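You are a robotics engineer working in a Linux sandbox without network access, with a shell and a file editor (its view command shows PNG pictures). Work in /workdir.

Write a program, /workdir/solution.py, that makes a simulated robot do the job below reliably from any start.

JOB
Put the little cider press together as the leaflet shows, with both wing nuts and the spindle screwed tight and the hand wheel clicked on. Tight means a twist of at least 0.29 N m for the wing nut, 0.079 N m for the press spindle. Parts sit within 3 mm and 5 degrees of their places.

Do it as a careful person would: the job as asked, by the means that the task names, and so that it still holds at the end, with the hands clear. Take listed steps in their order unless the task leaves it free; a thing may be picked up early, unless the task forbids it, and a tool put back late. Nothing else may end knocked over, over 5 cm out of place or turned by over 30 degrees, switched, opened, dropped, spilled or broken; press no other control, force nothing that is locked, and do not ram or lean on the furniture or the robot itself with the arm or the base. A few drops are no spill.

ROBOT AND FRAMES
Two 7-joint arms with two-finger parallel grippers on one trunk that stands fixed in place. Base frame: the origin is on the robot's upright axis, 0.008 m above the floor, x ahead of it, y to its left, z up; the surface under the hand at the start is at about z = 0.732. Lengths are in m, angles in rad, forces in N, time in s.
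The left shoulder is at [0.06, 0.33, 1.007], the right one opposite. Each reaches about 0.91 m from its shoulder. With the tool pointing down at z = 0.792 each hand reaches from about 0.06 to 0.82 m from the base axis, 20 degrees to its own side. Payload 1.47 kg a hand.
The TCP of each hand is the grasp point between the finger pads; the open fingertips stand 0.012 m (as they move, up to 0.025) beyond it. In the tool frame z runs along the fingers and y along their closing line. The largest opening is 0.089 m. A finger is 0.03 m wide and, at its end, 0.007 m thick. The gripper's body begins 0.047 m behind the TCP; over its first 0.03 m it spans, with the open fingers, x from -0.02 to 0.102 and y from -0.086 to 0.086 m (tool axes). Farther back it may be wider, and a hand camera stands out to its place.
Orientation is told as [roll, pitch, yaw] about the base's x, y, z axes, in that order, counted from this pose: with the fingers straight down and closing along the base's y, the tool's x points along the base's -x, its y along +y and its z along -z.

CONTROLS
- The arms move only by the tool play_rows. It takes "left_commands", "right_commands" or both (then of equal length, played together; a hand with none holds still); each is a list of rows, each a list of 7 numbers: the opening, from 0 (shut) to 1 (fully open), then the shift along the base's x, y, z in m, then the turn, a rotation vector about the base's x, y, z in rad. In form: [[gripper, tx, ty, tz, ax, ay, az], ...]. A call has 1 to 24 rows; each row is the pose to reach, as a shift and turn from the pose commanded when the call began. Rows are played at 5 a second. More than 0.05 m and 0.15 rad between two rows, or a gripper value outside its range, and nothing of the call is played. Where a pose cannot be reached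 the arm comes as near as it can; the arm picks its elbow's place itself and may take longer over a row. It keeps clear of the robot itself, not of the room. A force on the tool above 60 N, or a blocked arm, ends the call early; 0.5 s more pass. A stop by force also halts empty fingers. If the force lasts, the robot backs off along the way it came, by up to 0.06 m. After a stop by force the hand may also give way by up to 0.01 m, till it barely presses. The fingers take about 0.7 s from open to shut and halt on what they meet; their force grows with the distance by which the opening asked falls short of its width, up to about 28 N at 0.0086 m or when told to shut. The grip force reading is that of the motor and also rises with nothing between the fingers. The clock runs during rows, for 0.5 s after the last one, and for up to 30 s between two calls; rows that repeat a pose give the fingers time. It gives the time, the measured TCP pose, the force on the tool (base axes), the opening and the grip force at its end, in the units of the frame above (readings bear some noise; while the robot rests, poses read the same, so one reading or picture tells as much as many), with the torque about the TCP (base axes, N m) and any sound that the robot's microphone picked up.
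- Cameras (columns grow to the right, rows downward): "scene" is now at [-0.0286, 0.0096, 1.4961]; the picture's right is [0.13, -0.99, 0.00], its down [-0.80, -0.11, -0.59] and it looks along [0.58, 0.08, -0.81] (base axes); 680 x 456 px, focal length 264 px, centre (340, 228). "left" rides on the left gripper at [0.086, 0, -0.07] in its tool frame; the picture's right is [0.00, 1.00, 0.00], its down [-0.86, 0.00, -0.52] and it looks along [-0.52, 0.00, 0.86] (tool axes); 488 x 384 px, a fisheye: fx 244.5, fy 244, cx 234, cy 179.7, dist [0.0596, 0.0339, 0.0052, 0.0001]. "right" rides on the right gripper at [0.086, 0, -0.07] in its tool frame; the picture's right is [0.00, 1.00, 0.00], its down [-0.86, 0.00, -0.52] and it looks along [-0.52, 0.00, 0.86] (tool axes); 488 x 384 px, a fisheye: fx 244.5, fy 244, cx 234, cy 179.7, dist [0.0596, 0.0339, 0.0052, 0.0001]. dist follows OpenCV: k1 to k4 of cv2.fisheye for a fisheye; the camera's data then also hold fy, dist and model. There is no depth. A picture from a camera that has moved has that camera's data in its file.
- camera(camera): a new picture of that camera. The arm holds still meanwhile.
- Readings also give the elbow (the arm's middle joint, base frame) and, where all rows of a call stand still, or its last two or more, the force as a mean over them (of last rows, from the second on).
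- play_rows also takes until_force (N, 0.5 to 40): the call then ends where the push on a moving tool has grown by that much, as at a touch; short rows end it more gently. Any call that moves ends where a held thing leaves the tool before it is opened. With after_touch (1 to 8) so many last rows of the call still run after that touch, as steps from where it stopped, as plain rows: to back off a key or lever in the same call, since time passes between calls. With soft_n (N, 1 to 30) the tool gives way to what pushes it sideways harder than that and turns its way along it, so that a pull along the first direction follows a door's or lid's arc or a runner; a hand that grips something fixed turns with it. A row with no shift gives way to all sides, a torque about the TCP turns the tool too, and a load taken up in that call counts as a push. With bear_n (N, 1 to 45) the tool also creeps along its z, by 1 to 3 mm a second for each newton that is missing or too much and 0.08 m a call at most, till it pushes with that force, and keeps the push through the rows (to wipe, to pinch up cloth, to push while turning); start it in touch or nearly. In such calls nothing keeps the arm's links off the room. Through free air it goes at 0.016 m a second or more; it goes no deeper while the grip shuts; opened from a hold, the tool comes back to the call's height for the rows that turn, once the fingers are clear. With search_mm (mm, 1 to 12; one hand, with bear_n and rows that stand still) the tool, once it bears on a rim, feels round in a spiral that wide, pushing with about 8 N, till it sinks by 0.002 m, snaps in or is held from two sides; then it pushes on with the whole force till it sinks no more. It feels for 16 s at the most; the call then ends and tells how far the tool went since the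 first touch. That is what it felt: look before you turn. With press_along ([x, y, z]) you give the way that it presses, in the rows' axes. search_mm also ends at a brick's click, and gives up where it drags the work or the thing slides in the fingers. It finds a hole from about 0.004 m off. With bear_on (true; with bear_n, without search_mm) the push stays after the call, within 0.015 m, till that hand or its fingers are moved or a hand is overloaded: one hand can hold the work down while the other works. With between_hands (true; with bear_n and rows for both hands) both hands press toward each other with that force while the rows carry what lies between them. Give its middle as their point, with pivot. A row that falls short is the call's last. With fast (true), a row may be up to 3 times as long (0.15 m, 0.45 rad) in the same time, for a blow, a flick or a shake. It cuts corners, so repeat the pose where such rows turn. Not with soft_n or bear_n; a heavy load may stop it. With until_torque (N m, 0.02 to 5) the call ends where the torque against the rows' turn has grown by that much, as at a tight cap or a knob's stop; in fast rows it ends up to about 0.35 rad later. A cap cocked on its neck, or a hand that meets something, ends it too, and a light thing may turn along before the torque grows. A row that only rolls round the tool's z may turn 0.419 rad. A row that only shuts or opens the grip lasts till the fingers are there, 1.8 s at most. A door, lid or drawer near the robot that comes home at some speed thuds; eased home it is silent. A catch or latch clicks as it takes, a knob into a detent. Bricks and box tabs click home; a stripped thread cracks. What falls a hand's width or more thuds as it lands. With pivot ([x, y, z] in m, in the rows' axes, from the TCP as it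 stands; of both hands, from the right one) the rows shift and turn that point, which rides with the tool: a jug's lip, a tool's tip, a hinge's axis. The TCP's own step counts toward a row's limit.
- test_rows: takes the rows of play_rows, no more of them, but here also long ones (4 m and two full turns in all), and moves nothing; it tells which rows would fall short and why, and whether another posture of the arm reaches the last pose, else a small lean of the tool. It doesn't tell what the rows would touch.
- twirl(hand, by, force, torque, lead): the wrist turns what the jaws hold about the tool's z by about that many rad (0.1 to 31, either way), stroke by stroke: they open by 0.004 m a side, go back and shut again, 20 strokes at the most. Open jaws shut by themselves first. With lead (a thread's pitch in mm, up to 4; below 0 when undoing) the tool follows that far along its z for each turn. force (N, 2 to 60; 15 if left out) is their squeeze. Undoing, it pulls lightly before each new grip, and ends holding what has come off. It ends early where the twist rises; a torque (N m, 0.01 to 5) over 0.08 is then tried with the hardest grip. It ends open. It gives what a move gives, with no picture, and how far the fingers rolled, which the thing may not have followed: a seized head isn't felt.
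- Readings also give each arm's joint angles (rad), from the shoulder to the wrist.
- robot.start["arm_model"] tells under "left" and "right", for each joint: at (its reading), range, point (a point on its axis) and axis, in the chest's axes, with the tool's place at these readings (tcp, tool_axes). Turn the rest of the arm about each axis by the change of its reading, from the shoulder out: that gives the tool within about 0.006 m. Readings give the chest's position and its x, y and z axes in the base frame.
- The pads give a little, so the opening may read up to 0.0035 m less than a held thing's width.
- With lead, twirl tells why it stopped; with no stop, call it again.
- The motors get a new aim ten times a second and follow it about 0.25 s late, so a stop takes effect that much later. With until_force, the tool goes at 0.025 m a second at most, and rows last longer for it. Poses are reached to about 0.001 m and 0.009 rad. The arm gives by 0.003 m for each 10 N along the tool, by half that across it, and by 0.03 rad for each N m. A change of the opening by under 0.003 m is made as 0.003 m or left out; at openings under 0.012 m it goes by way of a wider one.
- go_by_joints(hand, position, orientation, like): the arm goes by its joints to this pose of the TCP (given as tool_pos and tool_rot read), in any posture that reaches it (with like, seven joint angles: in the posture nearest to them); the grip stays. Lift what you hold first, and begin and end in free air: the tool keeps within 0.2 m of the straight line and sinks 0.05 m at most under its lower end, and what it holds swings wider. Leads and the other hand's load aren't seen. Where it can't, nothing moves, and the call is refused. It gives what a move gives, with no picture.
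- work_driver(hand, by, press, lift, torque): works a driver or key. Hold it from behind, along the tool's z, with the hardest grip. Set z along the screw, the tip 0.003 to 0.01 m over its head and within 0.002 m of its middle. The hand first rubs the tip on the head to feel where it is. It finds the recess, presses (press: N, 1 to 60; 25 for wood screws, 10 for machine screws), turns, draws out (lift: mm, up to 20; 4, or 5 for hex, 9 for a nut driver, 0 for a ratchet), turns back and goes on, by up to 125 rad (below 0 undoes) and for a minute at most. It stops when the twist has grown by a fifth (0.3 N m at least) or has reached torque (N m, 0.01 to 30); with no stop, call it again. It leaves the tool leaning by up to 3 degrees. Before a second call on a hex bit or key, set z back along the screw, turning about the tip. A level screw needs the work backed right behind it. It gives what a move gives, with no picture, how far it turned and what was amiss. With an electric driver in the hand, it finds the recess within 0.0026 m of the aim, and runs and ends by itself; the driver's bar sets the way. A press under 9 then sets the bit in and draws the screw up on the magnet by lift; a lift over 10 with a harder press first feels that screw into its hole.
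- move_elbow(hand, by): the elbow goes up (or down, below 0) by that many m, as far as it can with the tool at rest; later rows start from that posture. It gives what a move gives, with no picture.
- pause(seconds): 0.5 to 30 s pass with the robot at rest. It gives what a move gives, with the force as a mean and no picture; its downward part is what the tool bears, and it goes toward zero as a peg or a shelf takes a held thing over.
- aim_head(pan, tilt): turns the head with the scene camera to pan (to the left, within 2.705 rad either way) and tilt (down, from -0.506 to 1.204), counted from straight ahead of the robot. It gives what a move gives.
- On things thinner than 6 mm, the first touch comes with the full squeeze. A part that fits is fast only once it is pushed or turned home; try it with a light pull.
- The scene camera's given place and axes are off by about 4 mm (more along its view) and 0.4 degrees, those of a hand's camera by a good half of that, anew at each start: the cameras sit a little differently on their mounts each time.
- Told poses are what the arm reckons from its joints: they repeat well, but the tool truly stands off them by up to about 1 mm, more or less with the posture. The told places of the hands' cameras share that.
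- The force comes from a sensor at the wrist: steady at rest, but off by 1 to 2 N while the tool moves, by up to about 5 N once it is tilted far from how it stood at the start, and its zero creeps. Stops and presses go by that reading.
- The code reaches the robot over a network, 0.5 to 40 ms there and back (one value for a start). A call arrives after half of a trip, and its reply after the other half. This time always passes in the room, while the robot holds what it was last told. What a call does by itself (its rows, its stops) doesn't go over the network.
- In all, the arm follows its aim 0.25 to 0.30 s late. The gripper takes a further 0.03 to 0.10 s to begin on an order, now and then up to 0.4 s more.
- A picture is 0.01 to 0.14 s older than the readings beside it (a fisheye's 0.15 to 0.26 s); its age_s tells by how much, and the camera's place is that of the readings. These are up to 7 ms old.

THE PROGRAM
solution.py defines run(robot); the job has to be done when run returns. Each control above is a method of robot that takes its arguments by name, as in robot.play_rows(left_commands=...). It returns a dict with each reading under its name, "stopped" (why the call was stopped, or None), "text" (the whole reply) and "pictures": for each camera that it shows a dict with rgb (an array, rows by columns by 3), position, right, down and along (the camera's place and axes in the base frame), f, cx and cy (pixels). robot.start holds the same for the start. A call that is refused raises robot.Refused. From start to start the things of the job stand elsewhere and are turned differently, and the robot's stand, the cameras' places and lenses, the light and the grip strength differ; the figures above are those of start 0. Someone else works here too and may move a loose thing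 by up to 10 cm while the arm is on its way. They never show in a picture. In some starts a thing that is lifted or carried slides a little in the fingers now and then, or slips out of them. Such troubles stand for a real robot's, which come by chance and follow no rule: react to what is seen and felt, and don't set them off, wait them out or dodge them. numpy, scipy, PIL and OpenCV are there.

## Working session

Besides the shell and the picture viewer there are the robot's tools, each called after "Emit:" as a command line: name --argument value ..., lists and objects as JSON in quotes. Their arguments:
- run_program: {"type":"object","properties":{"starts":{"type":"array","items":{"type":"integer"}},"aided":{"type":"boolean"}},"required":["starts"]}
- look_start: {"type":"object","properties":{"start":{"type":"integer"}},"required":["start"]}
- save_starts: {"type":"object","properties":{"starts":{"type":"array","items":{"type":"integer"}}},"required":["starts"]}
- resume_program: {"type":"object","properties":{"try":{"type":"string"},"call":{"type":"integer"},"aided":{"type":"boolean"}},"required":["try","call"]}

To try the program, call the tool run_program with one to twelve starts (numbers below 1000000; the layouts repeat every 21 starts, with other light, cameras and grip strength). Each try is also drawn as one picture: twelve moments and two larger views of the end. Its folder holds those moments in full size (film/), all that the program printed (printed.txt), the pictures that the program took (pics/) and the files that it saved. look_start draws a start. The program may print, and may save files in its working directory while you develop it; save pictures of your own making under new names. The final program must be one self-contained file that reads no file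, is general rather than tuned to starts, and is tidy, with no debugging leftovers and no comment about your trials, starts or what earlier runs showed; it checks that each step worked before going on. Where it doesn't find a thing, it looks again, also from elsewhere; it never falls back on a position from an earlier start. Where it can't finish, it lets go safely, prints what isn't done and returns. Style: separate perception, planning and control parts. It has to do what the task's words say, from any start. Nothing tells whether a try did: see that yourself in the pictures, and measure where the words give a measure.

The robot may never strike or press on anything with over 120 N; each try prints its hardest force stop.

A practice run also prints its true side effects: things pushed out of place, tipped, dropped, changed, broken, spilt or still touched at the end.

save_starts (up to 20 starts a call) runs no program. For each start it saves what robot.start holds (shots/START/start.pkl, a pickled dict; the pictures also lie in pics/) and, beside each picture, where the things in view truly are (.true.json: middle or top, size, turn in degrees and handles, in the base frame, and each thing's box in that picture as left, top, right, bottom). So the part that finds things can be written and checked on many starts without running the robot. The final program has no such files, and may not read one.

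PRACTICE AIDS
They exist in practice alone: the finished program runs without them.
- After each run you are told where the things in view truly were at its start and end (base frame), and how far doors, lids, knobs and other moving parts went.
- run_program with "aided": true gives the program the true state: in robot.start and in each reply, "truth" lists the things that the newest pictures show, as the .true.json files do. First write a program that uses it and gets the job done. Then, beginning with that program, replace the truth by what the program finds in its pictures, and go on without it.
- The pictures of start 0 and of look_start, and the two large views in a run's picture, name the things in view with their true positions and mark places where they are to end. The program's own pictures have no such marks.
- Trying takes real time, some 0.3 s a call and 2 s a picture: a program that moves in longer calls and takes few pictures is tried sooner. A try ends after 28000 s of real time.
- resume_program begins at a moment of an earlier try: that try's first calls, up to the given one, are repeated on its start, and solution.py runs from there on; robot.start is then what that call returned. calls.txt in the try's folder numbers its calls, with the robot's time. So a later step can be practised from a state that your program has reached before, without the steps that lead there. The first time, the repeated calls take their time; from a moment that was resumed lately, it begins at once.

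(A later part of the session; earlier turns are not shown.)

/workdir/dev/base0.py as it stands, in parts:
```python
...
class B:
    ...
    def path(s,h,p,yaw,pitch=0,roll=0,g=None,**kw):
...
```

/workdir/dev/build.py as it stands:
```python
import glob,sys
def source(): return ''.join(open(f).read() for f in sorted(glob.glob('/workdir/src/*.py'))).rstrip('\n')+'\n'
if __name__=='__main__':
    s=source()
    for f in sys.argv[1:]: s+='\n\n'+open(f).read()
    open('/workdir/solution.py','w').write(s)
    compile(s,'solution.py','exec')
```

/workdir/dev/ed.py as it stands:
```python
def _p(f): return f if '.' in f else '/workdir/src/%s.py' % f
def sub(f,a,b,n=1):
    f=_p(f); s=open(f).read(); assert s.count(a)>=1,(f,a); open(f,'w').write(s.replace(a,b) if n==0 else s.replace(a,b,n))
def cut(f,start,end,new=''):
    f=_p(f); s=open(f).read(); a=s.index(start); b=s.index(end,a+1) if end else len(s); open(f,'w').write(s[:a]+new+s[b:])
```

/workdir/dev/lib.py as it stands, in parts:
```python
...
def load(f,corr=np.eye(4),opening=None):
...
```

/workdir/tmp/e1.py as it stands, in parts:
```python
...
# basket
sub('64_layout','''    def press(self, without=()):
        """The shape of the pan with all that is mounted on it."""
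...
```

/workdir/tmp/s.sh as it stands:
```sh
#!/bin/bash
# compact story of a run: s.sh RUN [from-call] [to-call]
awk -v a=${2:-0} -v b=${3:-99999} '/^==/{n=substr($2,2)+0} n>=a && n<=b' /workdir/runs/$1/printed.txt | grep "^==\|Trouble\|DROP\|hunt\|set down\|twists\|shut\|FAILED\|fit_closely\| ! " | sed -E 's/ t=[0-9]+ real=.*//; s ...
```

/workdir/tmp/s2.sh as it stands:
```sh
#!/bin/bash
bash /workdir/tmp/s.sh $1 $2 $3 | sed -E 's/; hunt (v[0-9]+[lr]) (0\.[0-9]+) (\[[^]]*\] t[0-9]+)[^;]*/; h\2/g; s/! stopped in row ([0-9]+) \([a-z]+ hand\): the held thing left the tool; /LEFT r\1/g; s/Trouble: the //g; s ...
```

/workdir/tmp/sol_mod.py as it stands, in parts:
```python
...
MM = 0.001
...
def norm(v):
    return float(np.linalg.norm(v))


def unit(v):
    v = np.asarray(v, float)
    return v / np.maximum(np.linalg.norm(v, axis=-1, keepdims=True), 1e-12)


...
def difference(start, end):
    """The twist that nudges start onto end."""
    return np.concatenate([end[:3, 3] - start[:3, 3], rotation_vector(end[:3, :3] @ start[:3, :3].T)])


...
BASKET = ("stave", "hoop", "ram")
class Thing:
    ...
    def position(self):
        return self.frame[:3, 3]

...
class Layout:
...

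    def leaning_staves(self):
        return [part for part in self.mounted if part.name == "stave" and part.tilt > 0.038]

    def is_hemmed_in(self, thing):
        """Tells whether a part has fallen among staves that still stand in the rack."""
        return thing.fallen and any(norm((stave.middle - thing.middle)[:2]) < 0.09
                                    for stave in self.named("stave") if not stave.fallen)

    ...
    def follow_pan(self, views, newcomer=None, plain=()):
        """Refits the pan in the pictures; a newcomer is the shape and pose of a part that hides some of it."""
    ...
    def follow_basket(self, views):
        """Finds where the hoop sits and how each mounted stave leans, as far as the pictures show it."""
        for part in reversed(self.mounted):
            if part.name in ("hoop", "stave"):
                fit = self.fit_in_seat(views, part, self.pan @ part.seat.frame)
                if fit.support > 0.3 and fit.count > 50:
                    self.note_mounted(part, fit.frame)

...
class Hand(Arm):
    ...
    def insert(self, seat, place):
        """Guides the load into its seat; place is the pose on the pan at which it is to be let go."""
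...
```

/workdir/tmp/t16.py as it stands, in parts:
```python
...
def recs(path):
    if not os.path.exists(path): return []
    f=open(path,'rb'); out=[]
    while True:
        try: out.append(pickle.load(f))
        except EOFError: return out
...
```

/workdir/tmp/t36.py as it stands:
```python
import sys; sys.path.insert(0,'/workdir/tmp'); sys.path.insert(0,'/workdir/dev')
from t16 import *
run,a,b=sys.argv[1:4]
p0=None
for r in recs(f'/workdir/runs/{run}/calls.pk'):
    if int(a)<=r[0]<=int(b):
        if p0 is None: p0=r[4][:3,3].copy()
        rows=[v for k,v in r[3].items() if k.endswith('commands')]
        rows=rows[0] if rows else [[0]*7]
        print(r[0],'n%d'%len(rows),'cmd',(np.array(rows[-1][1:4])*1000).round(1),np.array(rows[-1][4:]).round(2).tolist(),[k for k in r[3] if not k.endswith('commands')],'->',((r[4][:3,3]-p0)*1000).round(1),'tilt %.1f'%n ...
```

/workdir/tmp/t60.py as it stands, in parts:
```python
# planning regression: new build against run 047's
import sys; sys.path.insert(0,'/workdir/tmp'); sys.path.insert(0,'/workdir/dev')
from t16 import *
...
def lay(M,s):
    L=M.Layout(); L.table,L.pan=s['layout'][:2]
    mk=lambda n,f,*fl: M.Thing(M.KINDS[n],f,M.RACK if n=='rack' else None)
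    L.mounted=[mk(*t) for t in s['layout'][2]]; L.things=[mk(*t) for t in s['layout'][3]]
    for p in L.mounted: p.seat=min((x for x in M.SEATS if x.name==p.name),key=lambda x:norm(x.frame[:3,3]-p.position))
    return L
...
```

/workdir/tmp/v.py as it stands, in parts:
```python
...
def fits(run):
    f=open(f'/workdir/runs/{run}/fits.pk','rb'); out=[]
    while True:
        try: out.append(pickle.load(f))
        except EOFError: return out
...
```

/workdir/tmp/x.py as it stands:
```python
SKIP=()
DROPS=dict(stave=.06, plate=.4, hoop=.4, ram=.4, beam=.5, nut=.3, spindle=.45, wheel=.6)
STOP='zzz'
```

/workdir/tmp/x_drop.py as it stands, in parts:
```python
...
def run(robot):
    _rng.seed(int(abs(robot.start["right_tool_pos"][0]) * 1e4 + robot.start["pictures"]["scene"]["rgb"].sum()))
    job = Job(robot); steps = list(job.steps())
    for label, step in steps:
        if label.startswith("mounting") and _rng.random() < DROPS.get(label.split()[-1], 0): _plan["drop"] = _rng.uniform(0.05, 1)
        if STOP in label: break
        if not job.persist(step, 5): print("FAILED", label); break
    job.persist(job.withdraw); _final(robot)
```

```bash
cd /workdir && python3 - <<'EOF'
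import sys; sys.path.insert(0,'/workdir/dev')
from ed import *
cut('64_layout','    def leaning_staves(','    def is_hemmed_in','''    def leaning_staves(self):
        """The mounted staves that are seen to lean, or that must do so because the hoop has come in over them."""
        shove = sum((part.position[:2] for part in self.mounted if part.name == "hoop"), np.zeros(2))
        return [part for part in self.mounted if part.name == "stave"
                and (part.tilt > 0.038 or shove @ unit(part.position[:2]) < -2.6 * MM)]

''')
EOF
grep -n "^HOOP" -A6 src/30_models.py | head -30; grep -h "^FINAL" runs/04[128]*/printed.txt runs/03[567]*/printed.txt | grep -o "hoop \[[^]]*\]" | tr -d '[]' | awk '{printf "%.1f ", sqrt($2*$2+$3*$3)}'; echo
cat > tmp/t63.py <<'EOF'
from t60 import *
for d in sorted(glob.glob('/workdir/runs/04[12]*')):
    S=[pickle.load(open(f,'rb')) for f in sorted(glob.glob(d+'/state*.pk'))]; A=[int(f[-7:-3]) for f in sorted(glob.glob(d+'/state*.pk'))]
    for s,a in zip(S,A):
        if s['label'] in ('mounting the ram','mounting the beam'):
            f=[f for f in recs(d+'/fits.pk') if f[0]=='fit_press' and len(f[1])>=2 and int(f[1][0][1:5])<a][-1]
            L=lay(N,s); vs=[lv(f'{d}/{t}.pkl') for t in f[1]]; p0=L.pan
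            L.follow_pan(vs,plain=BASKET); L.follow_basket(vs)
            print('%s %.1f/%.1f/%d'%(d[-3:],norm(difference(p0,L.pan)[:2])*1000,[norm(p.position[:2])*1000 for p in L.mounted if p.name=='hoop'][0],len(L.leaning_staves())),end='; ')
EOF
cd tmp && python3 t63.py
```

```text
120:HOOP_RADIUS, HOOP_INSIDE, HOOP_HEIGHT, HOOP_SKIRT = 0.0765, 0.062, 0.020, 0.005
121-DISC_RADIUS, PLATE_HEIGHT, RAM_HEIGHT = 0.0536, 0.020, 0.118
122-BEAM_WIDTH, BEAM_HEIGHT = 0.030, 0.017
123-NUT_HUB, NUT_SPAN = 0.0124, 0.0464
124-COLLAR_RADIUS, COLLAR_HEIGHT, PEG_TOP, THREAD_LENGTH = 0.0143, 0.016, 0.030, 0.031
125-WHEEL_RADIUS, WHEEL_HEIGHT, WHEEL_HUB = 0.0275, 0.016, 0.0198
126-BOARD_HEIGHT, BLOCK_TOP = 0.0085, 0.046
--
134:HOOP = Shape(4 * MM).tube(HOOP_INSIDE, HOOP_RADIUS, 0, HOOP_HEIGHT)
135-PLATE = (Shape(4 * MM).circle(DISC_RADIUS, 0.005).solid(polygon(DISC_RADIUS, 16), 0, 0.005)
136-         .join(Shape().cylinder(0.008, 0.005, PLATE_HEIGHT)))
137-RAM = (Shape(3.5 * MM).cylinder(DISC_RADIUS, 0, 0.0184).cylinder(0.0194, 0.0184, 0.0237)
138-       .cylinder(0.0125, 0.0237, RAM_HEIGHT, foot=False))
139-WHEEL = Shape().cylinder(WHEEL_RADIUS, 0, WHEEL_HEIGHT).circle(0.0215, WHEEL_HEIGHT).circle(0.012, WHEEL_HUB)
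140-
1.7 0.5 0.9 0.9 1.0 0.7 0.8 0.6 0.5 0.9 0.3 0.8 0.6 1.1 0.7 0.6 0.9 0.8 0.6 1.1 0.5 1.1 0.6 0.3 0.5 1.7 1.4 7.5 6.0 241.9 0.5 0.9 0.9 0.9 0.3 1.1 0.7 0.6 0.9 0.8 0.9 0.9 0.5 1.3 325.0 339.0 241.1 307.7 0.5 254.1 379.1 0.6 0.5 237.6 1.3 0.5 
114 0.1/1.2/0; 114 0.3/1.2/0; 115 0.2/0.7/0; 115 0.1/0.8/0; 116 0.1/0.5/0; 116 0.3/0.8/0; 117 0.1/1.3/1; 117 0.3/1.2/0; 118 0.4/1.4/0; 118 0.1/1.0/0; 119 0.2/0.1/0; 119 0.1/0.2/0; 120 0.0/0.2/0; 120 0.0/0.2/0; 120 0.1/0.2/0; 121 0.3/1.0/1; 121 0.1/1.0/0; 121 0.1/1.0/0; 121 0.1/1.0/0; 122 0.2/1.0/1; 122 0.1/1.1/0; 123 0.2/0.5/0; 123 0.2/0.3/0; 123 0.2/0.3/0; 124 0.1/1.0/0; 124 0.2/1.3/0; 125 0.2/1.3/0; 125 0.1/1.4/0; 105 0.2/0.8/0; 105 0.0/0.7/0; 106 0.2/0.6/0; 106 0.4/0.7/0; 107 0.2/0.8/0; 107 0.1/0.7/0; 108 0.1/0.4/0; 108 0.1/0.4/0; 108 0.1/0.5/2; 109 0.0/0.6/0; 109 0.3/1.0/0; 110 0.3/0.7/0; 110 0.1/0.7/0; 111 0.5/0.7/0; 111 0.4/0.6/0; 112 0.3/0.3/0; 112 0.1/0.4/0; 113 0.1/0.1/0; 113 0.1/0.0/0; 126 0.2/1.2/0; 126 0.2/1.2/0; 126 0.2/1.3/0; 127 0.1/0.3/0; 127 0.3/0.3/0; 128 0.0/0.7/0; 128 0.2/0.6/0; 
```

```bash
cd /workdir && sed -i 's/job.persist(step, 5)/job.persist(step, 9)/' tmp/x_drop.py && python3 dev/build.py dev/dbg.py tmp/x_drop.py tmp/x.py && python3 -c "import solution" && df -h /workdir | tail -1
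```

```text
/dev/vda        252G   14G   68G  18% /
```

Emit:
run_program --starts '[152,153,154,155,160,162]' --aided true

```text
start 152: the program ran to its end; ended at 2480 s after 1213 calls; force stops 0; side effects: none; picture: runs/049_start152/film.png
truly, at the start (base frame, m): press pan middle [0.653, 0.02, 0.84], turned -82.0 degrees; oak stave middle [0.629, 0.418, 0.794], turned -67.0 degrees; oak stave middle [0.681, 0.44, 0.794], turned -67.0 degrees; oak stave middle [0.646, 0.379, 0.794], turned -67.0 degrees; oak stave middle [0.697, 0.401, 0.794], turned -67.0 degrees; oak stave middle [0.662, 0.341, 0.794], turned -67.0 degrees; oak stave middle [0.713, 0.362, 0.794], turned -67.0 degrees; oak stave middle [0.678, 0.302, 0.794], turned -67.0 degrees; oak stave middle [0.73, 0.324, 0.794], turned -67.0 degrees; oak stave middle [0.694, 0.263, 0.794], turned -67.0 degrees; oak stave middle [0.746, 0.285, 0.794], turned -67.0 degrees; oak stave middle [0.711, 0.225, 0.794], turned -67.0 degrees; oak stave middle [0.762, 0.246, 0.794], turned -67.0 degrees; drain plate middle [0.36, 0.418, 0.744], turned 26.0 degrees; basket hoop middle [0.392, 0.194, 0.744], turned 97.0 degrees; press ram middle [0.717, -0.175, 0.793], turned -80.0 degrees
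truly, at the end (base frame, m): press pan middle [0.55, 0.039, 0.84], turned -83.0 degrees; oak stave middle [0.537, 0.101, 0.814], turned -68.0 degrees; oak stave middle [0.509, 0.08, 0.814], turned 142.0 degrees; oak stave middle [0.571, 0.105, 0.814], turned -99.0 degrees; oak stave middle [0.521, -0.012, 0.814], turned -128.0 degrees; oak stave middle [0.553, -0.026, 0.814], turned -97.0 degrees; oak stave middle [0.614, 0.0, 0.814], turned -37.0 degrees; oak stave middle [0.587, -0.021, 0.814], turned -67.0 degrees; oak stave middle [0.622, 0.065, 0.814], turned -158.0 degrees; oak stave middle [0.602, 0.092, 0.814], turned -129.0 degrees; oak stave middle [0.501, 0.015, 0.814], turned -158.0 degrees; oak stave middle [0.496, 0.048, 0.814], turned -8.0 degrees; oak stave middle [0.627, 0.032, 0.814], turned 172.0 degrees; basket hoop middle [0.562, 0.04, 0.856], turned 95.0 degrees; press ram middle [0.561, 0.04, 0.829], turned -73.0 degrees; press crossbar middle [0.561, 0.039, 0.923], turned -83.0 degrees
9 r ! heard: snap
   #1209 r ! stopped in row 12 (right hand): the arm was blocked; the commanded pose is now the measured one
FINAL [] 11 hoop [  0.5   0.5 122. ] 0 ram [ 0.3 -0.5 95. ] 0 crossbar [  1.3  -0.6 189. ] 0 nut [-103.5   -0.8  210. ] 0
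..........................................................................................................................................................................................................................................................................................................................................................................................................................................................................................................................................................................................................................................................................................................................................................................................................................................................................................................................................................................................................................................................................................................................................................................................................................................................................................................................................................................................................................................................................................................................................................................................................................................................................................................................................................................................................................................................................................................................................................................................................................................................................................................................................................................................................................................................................................................................................

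start 153: the program ran to its end; ended at 2269 s after 1106 calls; force stops 0; side effects: none; picture: runs/049_start153/film.png
truly, at the start (base frame, m): press pan middle [0.577, 0.092, 0.841], turned -93.0 degrees; oak stave middle [0.732, 0.463, 0.795], turned -97.0 degrees; oak stave middle [0.787, 0.456, 0.795], turned -97.0 degrees; oak stave middle [0.727, 0.422, 0.795], turned -97.0 degrees; oak stave middle [0.782, 0.415, 0.795], turned -97.0 degrees; oak stave middle [0.721, 0.38, 0.795], turned -97.0 degrees; oak stave middle [0.777, 0.373, 0.795], turned -97.0 degrees; oak stave middle [0.716, 0.338, 0.795], turned -97.0 degrees; oak stave middle [0.771, 0.331, 0.795], turned -97.0 degrees; oak stave middle [0.711, 0.297, 0.795], turned -97.0 degrees; oak stave middle [0.766, 0.29, 0.795], turned -97.0 degrees; oak stave middle [0.705, 0.255, 0.795], turned -97.0 degrees; oak stave middle [0.761, 0.248, 0.795], turned -97.0 degrees; drain plate middle [0.625, 0.574, 0.745], turned -79.0 degrees; basket hoop middle [0.497, 0.341, 0.745], turned -111.0 degrees; press ram middle [0.596, -0.128, 0.794], turned -87.0 degrees
truly, at the end (base frame, m): press pan middle [0.479, 0.028, 0.841], turned -93.0 degrees; oak stave middle [0.539, 0.072, 0.815], turned -138.0 degrees; oak stave middle [0.553, 0.008, 0.815], turned -18.0 degrees; oak stave middle [0.446, 0.077, 0.815], turned 131.0 degrees; oak stave middle [0.426, 0.015, 0.815], turned -168.0 degrees; oak stave middle [0.504, -0.036, 0.815], turned 102.0 degrees; oak stave middle [0.554, 0.042, 0.815], turned -168.0 degrees; oak stave middle [0.47, -0.034, 0.815], turned -108.0 degrees; oak stave middle [0.427, 0.048, 0.815], turned -18.0 degrees; oak stave middle [0.511, 0.09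, 0.815], turned -108.0 degrees; oak stave middle [0.535, -0.021, 0.815], turned 132.0 degrees; oak stave middle [0.477, 0.092, 0.815], turned -79.0 degrees; oak stave middle [0.441, -0.016, 0.815], turned -138.0 degrees; basket hoop middle [0.489, 0.028, 0.857], turned -128.0 degrees; press ram middle [0.49, 0.028, 0.83], turned -86.0 degrees; press crossbar middle [0.491, 0.028, 0.924], turned -93.0 degrees
0.7] [-0.3  0.2  0. ]
== #1097 clicking the wheel on t=2247 real=2472
   #1099 lower 3N left -0.6 dxy [0.4 0.4] F [-0.4  0.3  1.3]
   #1102 r ! heard: snap
FINAL [] 12 hoop [ -0.5  -1.5 122. ] 0 ram [-0.6 -0.5 95. ] 0 crossbar [ -0.6   0.5 189. ] 0
..........................................................................................................................................................................................................................................................................................................................................................................................................................................................................................................................................................................................................................................................................................................................................................................................................................................................................................................................................................................................................................................................................................................................................................................................................................................................................................................................................................................................................................................................................................................................................................................................................................................................................................................................................................................................................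................................................................................................................................................................................................................................................................................................................................................................................................................................................................................................................................

start 154: the program ran to its end; ended at 9471 s after 4521 calls; force stops 0; side effects: press wheel on the floor; picture: runs/049_start154/film.png
truly, at the start (base frame, m): press pan middle [0.601, 0.14, 0.848], turned -87.0 degrees; oak stave middle [0.68, 0.531, 0.802], turned -96.0 degrees; oak stave middle [0.735, 0.525, 0.802], turned -96.0 degrees; oak stave middle [0.675, 0.489, 0.802], turned -96.0 degrees; oak stave middle [0.731, 0.483, 0.802], turned -96.0 degrees; oak stave middle [0.67, 0.448, 0.802], turned -96.0 degrees; oak stave middle [0.726, 0.442, 0.802], turned -96.0 degrees; oak stave middle [0.666, 0.406, 0.802], turned -96.0 degrees; oak stave middle [0.721, 0.4, 0.802], turned -96.0 degrees; oak stave middle [0.661, 0.364, 0.802], turned -96.0 degrees; oak stave middle [0.717, 0.358, 0.802], turned -96.0 degrees; oak stave middle [0.656, 0.323, 0.802], turned -96.0 degrees; oak stave middle [0.712, 0.316, 0.802], turned -96.0 degrees; drain plate middle [0.522, 0.624, 0.752], turned -9.0 degrees; basket hoop middle [0.497, 0.401, 0.752], turned -55.0 degrees; press ram middle [0.634, -0.059, 0.801], turned -92.0 degrees
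truly, at the end (base frame, m): press pan middle [0.447, 0.087, 0.848], turned -89.0 degrees; oak stave middle [0.504, 0.134, 0.822], turned -135.0 degrees; oak stave middle [0.522, 0.07, 0.822], turned 166.0 degrees; oak stave middle [0.411, 0.133, 0.822], turned 136.0 degrees; oak stave middle [0.395, 0.069, 0.822], turned -164.0 degrees; oak stave middle [0.476, 0.023, 0.822], turned -73.0 degrees; oak stave middle [0.522, 0.104, 0.822], turned 16.0 degrees; oak stave middle [0.442, 0.023, 0.822], turned -104.0 degrees; oak stave middle [0.394, 0.103, 0.822], turned -14.0 degrees; oak stave middle [0.474, 0.151, 0.822], turned -103.0 degrees; oak stave middle [0.506, 0.04, 0.822], turned -44.0 degrees; oak stave middle [0.441, 0.15, 0.822], turned -74.0 degrees; oak stave middle [0.412, 0.04, 0.822], turned -134.0 degrees; basket hoop middle [0.459, 0.087, 0.864], turned -86.0 degrees; press ram middle [0.457, 0.087, 0.837], turned -91.0 degrees; press crossbar middle [0.459, 0.086, 0.931], turned -89.0 degrees
-0 5:-1 6:0 1:0 10:4 4:2 7:0 2:0 9:4 3:0 8:1 [0.8 0.2] | true []
Trouble: the wheel cannot be taken.
FAILED mounting the wheel
FINAL [] 11 hoop [  0.2   0.5 122. ] 0 ram [ 0.2 -1.5 95. ] 0 crossbar [  1.2   0.5 189. ] 0 nut [-103.8    0.3  209. ] 0
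..........................................................................................................................................................................................................................................................................................................................................................................................................................................................................................................................................................................................................................................................................................................................................................................................................................................................................................................................................................................................................................................................................................................................................................................................................................................................................................................................................................................................................................................................................................................................................................................................................................................................................................................................................................................................................................................................................................................................................................................................................................................................................................................................................................................................................................................................................................................................................

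start 155: the program ran to its end; ended at 2681 s after 1292 calls; force stops 0; side effects: none; picture: runs/049_start155/film.png
truly, at the start (base frame, m): press pan middle [0.509, -0.037, 0.851], turned 86.0 degrees; oak stave middle [0.706, 0.342, 0.805], turned -97.0 degrees; oak stave middle [0.761, 0.336, 0.805], turned -97.0 degrees; oak stave middle [0.701, 0.301, 0.805], turned -97.0 degrees; oak stave middle [0.756, 0.294, 0.805], turned -97.0 degrees; oak stave middle [0.696, 0.259, 0.805], turned -97.0 degrees; oak stave middle [0.752, 0.252, 0.805], turned -97.0 degrees; oak stave middle [0.691, 0.217, 0.805], turned -97.0 degrees; oak stave middle [0.747, 0.211, 0.805], turned -97.0 degrees; oak stave middle [0.686, 0.175, 0.805], turned -97.0 degrees; oak stave middle [0.742, 0.169, 0.805], turned -97.0 degrees; oak stave middle [0.682, 0.134, 0.805], turned -97.0 degrees; oak stave middle [0.737, 0.127, 0.805], turned -97.0 degrees; drain plate middle [0.435, 0.396, 0.755], turned -81.0 degrees; basket hoop middle [0.526, 0.204, 0.755], turned -92.0 degrees; press ram middle [0.609, -0.243, 0.804], turned -93.0 degrees
truly, at the end (base frame, m): press pan middle [0.509, -0.037, 0.851], turned 86.0 degrees; oak stave middle [0.512, -0.101, 0.825], turned 101.0 degrees; oak stave middle [0.434, -0.05, 0.825], turned 11.0 degrees; oak stave middle [0.519, 0.026, 0.825], turned -109.0 degrees; oak stave middle [0.436, -0.015, 0.825], turned -18.0 degrees; oak stave middle [0.485, 0.028, 0.825], turned -79.0 degrees; oak stave middle [0.547, 0.007, 0.825], turned -139.0 degrees; oak stave middle [0.542, -0.086, 0.825], turned 132.0 degrees; oak stave middle [0.449, -0.08, 0.825], turned -138.0 degrees; oak stave middle [0.477, -0.099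, 0.825], turned -109.0 degrees; oak stave middle [0.562, -0.023, 0.825], turned 11.0 degrees; oak stave middle [0.454, 0.013, 0.825], turned 131.0 degrees; oak stave middle [0.56, -0.057, 0.825], turned -19.0 degrees; drain plate middle [0.497, -0.036, 0.785], turned -85.0 degrees; basket hoop middle [0.497, -0.037, 0.867], turned -81.0 degrees; press ram middle [0.497, -0.036, 0.84], turned -133.0 degrees
[0.2 0.2 0. ]
== #1285 clicking the wheel on t=2663 real=2578
   #1287 lower 3N left -0.9 dxy [0.2 0.3] F [-0.9  0.4  1. ]
   #1289 r ! heard: snap
FINAL [(7, 66.8, 180)] 12 plate [ 0.2  0.5 40. ] 0 hoop [ -0.8   0.5 122. ] 0 ram [ 0.2  0.5 95. ] 0
............................................................................................................................................................................................................................................................................................................................................................................................................................................................................................................................................................................................................................................................................................................................................................................................................................................................................................................................................................................................................................................................................................................................................................................................................................................................................................................................................................................................................................................................................................................................................................................................................................................................................................................................................................................................................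..............................................................................................................................................................................................................................................................................................................................................................................................................................................................................................................................

start 160: the program ran to its end; ended at 2327 s after 1179 calls; force stops 0; side effects: none; picture: runs/049_start160/film.png
truly, at the start (base frame, m): press pan middle [0.615, 0.051, 0.852], turned 107.0 degrees; oak stave middle [0.647, 0.486, 0.806], turned -73.0 degrees; oak stave middle [0.7, 0.501, 0.806], turned -73.0 degrees; oak stave middle [0.659, 0.445, 0.806], turned -73.0 degrees; oak stave middle [0.712, 0.461, 0.806], turned -73.0 degrees; oak stave middle [0.671, 0.405, 0.806], turned -73.0 degrees; oak stave middle [0.724, 0.421, 0.806], turned -73.0 degrees; oak stave middle [0.683, 0.365, 0.806], turned -73.0 degrees; oak stave middle [0.736, 0.381, 0.806], turned -73.0 degrees; oak stave middle [0.694, 0.325, 0.806], turned -73.0 degrees; oak stave middle [0.748, 0.34, 0.806], turned -73.0 degrees; oak stave middle [0.706, 0.284, 0.806], turned -73.0 degrees; oak stave middle [0.76, 0.3, 0.806], turned -73.0 degrees; drain plate middle [0.392, 0.418, 0.756], turned -145.0 degrees; basket hoop middle [0.556, 0.278, 0.757], turned -79.0 degrees; press ram middle [0.717, -0.149, 0.805], turned -76.0 degrees
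truly, at the end (base frame, m): press pan middle [0.503, 0.039, 0.852], turned 108.0 degrees; oak stave middle [0.456, 0.091, 0.826], turned -57.0 degrees; oak stave middle [0.462, -0.023, 0.826], turned -117.0 degrees; oak stave middle [0.488, 0.102, 0.826], turned -87.0 degrees; oak stave middle [0.551, 0.006, 0.826], turned -27.0 degrees; oak stave middle [0.496, -0.03, 0.826], turned -87.0 degrees; oak stave middle [0.426, 0.032, 0.826], turned 3.0 degrees; oak stave middle [0.528, -0.019, 0.826], turned -58.0 degrees; oak stave middle [0.547, 0.072, 0.826], turned -147.0 degrees; oak stave middle [0.433, 0.066, 0.826], turned 153.0 degrees; oak stave middle [0.436, 0.0, 0.826], turned -148.0 degrees; oak stave middle [0.522, 0.095, 0.826], turned -117.0 degrees; basket hoop middle [0.492, 0.035, 0.869], turned -75.0 degrees; press ram middle [0.491, 0.037, 0.841], turned -88.0 degrees; press crossbar middle [0.492, 0.037, 0.935], turned 108.0 degrees; wing nut middle [0.459, 0.135, 0.956], turned 157.0 degrees
 #1167 clicking the wheel on t=2299 real=2184
   #1169 lower 3N left -1.2 dxy [ 0.3 -0. ] F [ 0.3 -0.8  1.3]
   #1172 r ! heard: snap
   #1176 elbow r 0.04
FINAL [] 12 hoop [ -0.4   0.2 123. ] 0 ram [ 1.8  0.5 95. ] 0 crossbar [  1.5  -0.4 189. ] 0
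..........................................................................................................................................................................................................................................................................................................................................................................................................................................................................................................................................................................................................................................................................................................................................................................................................................................................................................................................................................................................................................................................................................................................................................................................................................................................................................................................................................................................................................................................................................................................................................................................................................................................................................................................................................................................................................................................................................................................................................................................................................................................................................................................................................................................................................................................................................................................................

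start 162: the program ran to its end; ended at 3406 s after 1653 calls; force stops 0; side effects: none; picture: runs/049_start162/film.png
truly, at the start (base frame, m): press pan middle [0.593, -0.01, 0.845], turned -92.0 degrees; oak stave middle [0.689, 0.394, 0.799], turned -88.0 degrees; oak stave middle [0.745, 0.396, 0.799], turned -88.0 degrees; oak stave middle [0.691, 0.352, 0.799], turned -88.0 degrees; oak stave middle [0.747, 0.354, 0.799], turned -88.0 degrees; oak stave middle [0.693, 0.31, 0.799], turned -88.0 degrees; oak stave middle [0.749, 0.312, 0.799], turned -88.0 degrees; oak stave middle [0.694, 0.268, 0.799], turned -88.0 degrees; oak stave middle [0.75, 0.27, 0.799], turned -88.0 degrees; oak stave middle [0.696, 0.226, 0.799], turned -88.0 degrees; oak stave middle [0.752, 0.228, 0.799], turned -88.0 degrees; oak stave middle [0.697, 0.184, 0.799], turned -88.0 degrees; oak stave middle [0.753, 0.186, 0.799], turned -88.0 degrees; drain plate middle [0.471, 0.425, 0.749], turned 73.0 degrees; basket hoop middle [0.546, 0.224, 0.749], turned -92.0 degrees; press ram middle [0.659, -0.215, 0.798], turned -96.0 degrees
truly, at the end (base frame, m): press pan middle [0.498, -0.015, 0.845], turned -92.0 degrees; oak stave middle [0.529, 0.048, 0.819], turned -108.0 degrees; oak stave middle [0.555, -0.063, 0.819], turned -47.0 degrees; oak stave middle [0.495, 0.049, 0.819], turned -77.0 degrees; oak stave middle [0.461, -0.06, 0.819], turned -138.0 degrees; oak stave middle [0.49, -0.079, 0.819], turned -107.0 degrees; oak stave middle [0.447, 0.004, 0.819], turned -17.0 degrees; oak stave middle [0.525, -0.08, 0.819], turned -77.0 degrees; oak stave middle [0.573, 0.0, 0.819], turned -167.0 degrees; oak stave middle [0.465, 0.033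, 0.819], turned 133.0 degrees; oak stave middle [0.446, -0.03, 0.819], turned -167.0 degrees; oak stave middle [0.558, 0.029, 0.819], turned -138.0 degrees; oak stave middle [0.572, -0.034, 0.819], turned 163.0 degrees; basket hoop middle [0.509, -0.016, 0.861], turned -107.0 degrees; press ram middle [0.509, -0.015, 0.834], turned -98.0 degrees; press crossbar middle [0.509, -0.015, 0.928], turned 88.0 degrees
heel on t=3372 real=3089
   #1644 elbow r -0.02
   #1646 lower 3N left -1.6 dxy [0.4 0. ] F [-0.2  1.5  0.6]
   #1647 r ! heard: snap
   #1651 elbow r 0.09
FINAL [] 12 hoop [  0.6  -0.5 122. ] 0 ram [-0.4 -0.5 95. ] 0 crossbar [ -0.4  -0.5 189. ] 0
.......................................................................................................................................................................................................................................................................................................................................................................................................................................................................................................................................................................................................................................................................................................................................................................................................................................................................................................................................................................................................................................................................................................................................................................................................................................................................................................................................................................................................................................................................................................................................................................................................................................................................................................................................................................................................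...................................................................................................................................................................................................................................................................................................................................................................................................................................................................................................................................
```

```bash
cd /workdir && for s in 152 153 155 160 162; do echo "=== $s"; grep "^==\|DROP\|Trouble\|enclosed\|blocked" runs/049_start$s/printed.txt | awk '/^==/{l=$2;next}{printf "%s %s;", l, $0; l=""}' | sed -E 's/ +/ /g; s/Trouble: the//g; s/out of the fingers//g'; echo; done; bash tmp/s2.sh 049_start154 1000 | cut -c1-420 | tail -11; python3 tmp/t36.py 049_start152 1206 1212 | cut -c1-200; grep -n "stopped in row" runs/049_start152/printed.txt | tail -1 | cut -c1-200
```

```text
=== 152
#369 DROP 0.54 at [488.6 107.7 975. ];  hoop has slipped .;#387 #420 enclosed; #495 enclosed;#535 DROP 0.17 at [ 499.8 -151.5 978.4];  beam has slipped .;#550 #592 enclosed;#625  spindle does not sit in its place.;#1123 DROP 0.62 at [685. -74.4 996. ];  wheel has slipped .;#1203 #1209 r ! stopped in row 12 (right hand): the arm was blocked; the commanded pose is now the measured one;
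=== 153
#65 DROP 0.53 at [547.5 268.1 984.5];  plate has slipped .;#424 #465 enclosed; #473 enclosed;#487 DROP 0.66 at [480.1 -30.7 977.7];  beam has slipped .;#1009 DROP 0.64 at [ 557. -128.5 995.3];  wheel has slipped .;
=== 155
#131 DROP 0.05 at [661.1 222.5 918.3];  stave has slipped .;#458 #490 enclosed;#498 DROP 0.49 at [ 545.5 -123.5 989.3];  ram has slipped .;#518 #558 enclosed; #572 enclosed; #584 enclosed; #594 enclosed; #605 enclosed; #613 enclosed; #621 enclosed; #637 enclosed; #652 enclosed;#725 DROP 0.71 at [ 476.3 -188.3 984.3];  nut has slipped .;#1177  wheel is not where it was.;#1192 DROP 0.10 at [ 755.1 -461.5 1006.7];  wheel has slipped .;
=== 160
#445 #511 enclosed; #523 enclosed;#531 #599 enclosed; #617 enclosed; #634 enclosed;#1054 DROP 0.91 at [ 491.7 37.1 1007. ];  wheel has slipped .;
=== 162
#385 DROP 0.84 at [516.4 19.8 978.9];  hoop has slipped .;#406  hoop does not sit in its place.;#458 #503 enclosed; #509 enclosed; #519 enclosed; #537 enclosed; #548 enclosed; #609 enclosed;#655 DROP 0.75 at [508.5 -84.9 982.1];  beam has slipped .;#670 #839 enclosed; #853 enclosed; #864 enclosed; #873 enclosed; #883 enclosed; #894 enclosed; #909 enclosed;#954  spindle does not sit in its place.;#991 #1062 enclosed; #1073 enclosed;#1144 DROP 0.81 at [ 462.9 -314.2 880.4];  nut has slipped .;#1525 DROP 0.53 at [451.6 -52. 999.6];  wheel has slipped .;
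== #1305 spindle
== #1305 screwing the spindle tight; twists S.. 9 10 10 10 10 11 20 50 48/0.3
== #1372 wheel; v1377r 0.55 [536.5 -375.7 741.2]; #1391 shut 55.6/1; #1394  thud; DROP 0.85 at [470.3 19.7 1002.8];wheel has slipped.
== #1394 wheel; #1395  thud, thud; h0.25; h0.09; v1406l 0.20 [441.8 161.2 950.3]; h0.30; h0.15; v1429r 0.24 [223.5 -229.1 779.9]; h0.00; v1455l 0.06 [359.6 193.4 743.6]; h0.36; v1476l 0.31 [213 132.1 764.7]; h0.25; h0.11; v1504l 0.17 [787.9 144.7 750.1]; h0.53; h0.29; h0.09; v1536r 0.17 [430.1 0 740.4]; h0.00; v1546r 0.09 [594.7 25 742.1]; h0.43; h0.29; h0.21; v1581l 0.16 [482.9 117.5 808.1]; h0.15; v1594l 0.13 [457.
== #1669 wheel; h0.59; h0.55; h0.54; h0.46; h0.33; h0.13; v1759l 0.26 [410.4 111.7 873.8]; h0.16; v1769l 0.20 [387.4 72.8 866.1]; h0.28; h0.21; v1783l 0.49 [817.1 178.1 739.3]; h0.14; v1796l 0.93 [430.6 70.2 727 ]; h0.13; v1807l 0.16 [515.1 83.7 892.1]; h0.49; h0.31; h0.09; v1842r 0.17 [479.9 9.1 901.6]; h0.00; v1856r 0.09 [592.9 29.7 741.3]; h0.25; h0.00; v1877l 0.05 [388.5 519.4 749.4]; h0.00; v1888l 0.29 [664.5 37
== #2172 wheel; h0.29; h0.00; v2181r 0.02 [444.5 -290.1 742.1]; h0.00; v2190r 0.07 [765.1 -293.9 737.3]; h0.27; h0.36; v2215r 0.30 [341.3 -558.3 739.7]; h0.00; v2222r 0.05 [412 -346.6 739.8]; h0.35; h0.00; v2241r 0.07 [609 -263.7 734.4]; h0.29; v2249r 0.18 [600.7 -569.2 782.7]; h0.44; h0.28; h0.21; v2282r 0.12 [620.2 -478.9 754.3]; h0.00; v2296r 0.06 [360.5 -216.6 741 ]; h0.28; h0.34; v2326r 0.43 [838.5 -48.4 768.7];
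== #2447 wheel; h0.49; h0.45; h0.38; v2475r 0.23 [182.2 -319.2 740.2]; h0.27; h0.00; v2505r 0.08 [363.1 -223.5 751.6]; h0.29; v2520r 0.20 [407.7 -607.6 784.1]; h0.25; v2532r 0.14 [396.9 -570.4 787.2]; h0.43; h0.32; h0.00; v2562r 0.03 [755.9 -151.4 745.2]; h0.39; h0.23; v2579r 0.27 [746.7 -608.3 751.6]; h0.20; v2594r 0.24 [593.3 -464.4 767.9]; h0.43; h0.19; v2616r 0.23 [951.8 -460.6 751.2]; h0.00; v2634r 0.07 [654.4 -
== #2792 wheel; h0.63; h0.49; h0.55; h0.43; h0.32; h0.07; v2870r 0.14 [493 -26.4 967.8]; h0.00; v2878r 0.09 [592.9 31.1 741.4]; h0.30; h0.26; v2897r 0.35 [480.8 -578.8 764.4]; h0.26; v2909r 0.15 [581.6 -540.4 730.6]; h0.34; h0.14; v2928l 0.58 [429.8 95.1 746 ]; h0.15; v2937l 0.27 [412.7 54.6 891.9]; h0.17; v2943l 0.13 [323.6 105.9 738 ]; h0.42; h0.19; v2968r 0.16 [799.5 14.2 738.7]; h0.00; v2986r 0.10 [619.5 -182.1 7
== #3223 wheel; h0.26; h0.23; v3240l 0.30 [807.7 331.1 752.4]; h0.00; v3255l 0.25 [675.7 519.2 736.4]; h0.31; h0.00; v3276l 0.04 [597.3 458.4 750.9]; h0.00; v3283l 0.15 [665 438.8 743.8]; h0.39; h0.26; v3305l 0.21 [706.8 766.8 753 ]; h0.27; h0.14; v3329l 0.12 [462.7 76.4 957.1]; h0.22; v3337l 0.35 [808.5 328.4 751.5]; h0.36; h0.00; v3363r 0.05 [721.5 -115.2 757.7]; h0.00; v3375l 0.06 [624.9 127.1 742.7]; h0.29; h0.24
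== #3669 wheel; h0.30; h0.25; v3685l 0.30 [649.6 935.3 771.2]; h0.30; v3700l 0.35 [705.8 965.3 759.4]; h0.30; h0.20; v3726l 0.41 [828 349.5 750.9]; h0.26; v3734l 0.42 [803.8 323.5 761.8]; h0.31; h0.26; v3759l 0.35 [681.4 862.1 739.4]; h0.22; v3776l 0.37 [508.1 746.6 748.2]; h0.55; h0.27; h0.22; v3806l 0.32 [808.6 326.2 761.1]; h0.00; v3823l 0.06 [633.6 481 736.7]; h0.00; v3834l 0.06 [854.4 492.9 755.3]; h0.30; h0.15;
== #4067 wheel; h0.48; h0.24; v4086l 0.20 [635.8 824.4 749.3]; h0.25; v4104l 0.10 [584.3 1063.7 759.4]; h0.29; h0.25; v4135l 0.27 [792.3 771.9 751.7]; h0.26; v4150l 0.44 [809.1 323.2 738.9]; h0.26; h0.00; v4175l 0.05 [393.2 518.3 750.5]; h0.00; v4185l 0.21 [666.4 379.3 751 ]; h0.00; v4198l 0.07 [368.6 400.1 741.7]; h0.52; h0.27; h0.00; v4232l 0.09 [632 282.6 738.6]; h0.27; v4240l 0.45 [805.8 326 763.8]; h0.28; h0.13;
1206 n12 cmd [0. 0. 0.] [0.0, 0.0, 0.0] ['bear_n'] -> [0. 0. 0.] tilt 0.5 F [-2.8 -2.8 15.5] Tz 4 w 0.0 j [0.04, -0.02, 1.35, -1.45] 
1207 n12 cmd [-0.7 -0.6  0. ] [0.0, 0.0, 0.0] ['bear_n'] -> [-0.1 -0.2 -0.2] tilt 0.9 F [-6.1 -4.3 24.8] Tz 3 w 0.0 j [0.04, -0.02, 1.34, -1.45] 
1208 n12 cmd [-2.  -1.5  0. ] [0.0, 0.0, 0.0] ['bear_n'] -> [-0.2 -0.3 -0.5] tilt 1.7 F [-5.8 -4.  35. ] Tz 4 w 0.0 j [0.04, -0.02, 1.31, -1.45] 
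1209 n12 cmd [-3.4 -2.3  0. ] [0.0, 0.0, 0.0] ['bear_n'] -> [-0.2 -0.5 -0.9] tilt 2.8 F [-0.8  0.1  2.2] Tz 3 w 0.0 j [0.04, -0.02, 1.28, -1.45] stop
1210 n3 cmd [ 0.  0. 40.] [0.0, 0.0, 0.0] [] -> [-0.6 -0.6 37.8] tilt 2.8 F [0.5 0.  0.5] Tz 4 w 0.0 j [0.05, -0.03, 1.39, -1.45] 
1211 n24 cmd [-220.4 -572.6   29.5] [0.05, 0.05, -2.68] [] -> [-220.6 -573.7   68.2] tilt 0.4 F [ 0.2 -0.2  0.5] Tz 4 w 0.0 j [-0.4, -0.18, 1.4, 0.13] 
1212 n3 cmd [-10.  -26.    1.3] [-0.0, 0.0, -0.12] [] -> [-231.  -599.3   68.4] tilt 0.2 F [ 0.4 -0.1  0.2] Tz 3 w 0.0 j [-0.43, -0.19, 1.4, 0.19] 
402:   #1209 r ! stopped in row 12 (right hand): the arm was blocked; the commanded pose is now the measured one
```

```bash
cd /workdir && ls src dev && wc -l src/*.py
```

```text
dev:
base0.py
build.py
cam.py
dbg.py
e0.py
e1.py
e2.py
e3.py
e3b.py
e3c.py
e4.py
e5.py
ed.py
kin.py
lib.py
m_fing.py
m_pan.py
m_parts.py
rect.py
resume.py
show.py
survey_prog.py
t.py

src:
10_geometry.py
20_shapes.py
30_models.py
35_kinds.py
40_view.py
45_fit.py
50_search.py
52_hunt.py
60_kinematics.py
62_routes.py
64_layout.py
66_grasps.py
70_control.py
72_hand.py
78_lookout.py
80_job.py
   156 src/10_geometry.py
   151 src/20_shapes.py
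   141 src/30_models.py
   134 src/35_kinds.py
    84 src/40_view.py
    90 src/45_fit.py
   223 src/50_search.py
   143 src/52_hunt.py
    95 src/60_kinematics.py
   140 src/62_routes.py
   119 src/64_layout.py
   374 src/66_grasps.py
   126 src/70_control.py
   340 src/72_hand.py
   122 src/78_lookout.py
   257 src/80_job.py
  2695 total
```

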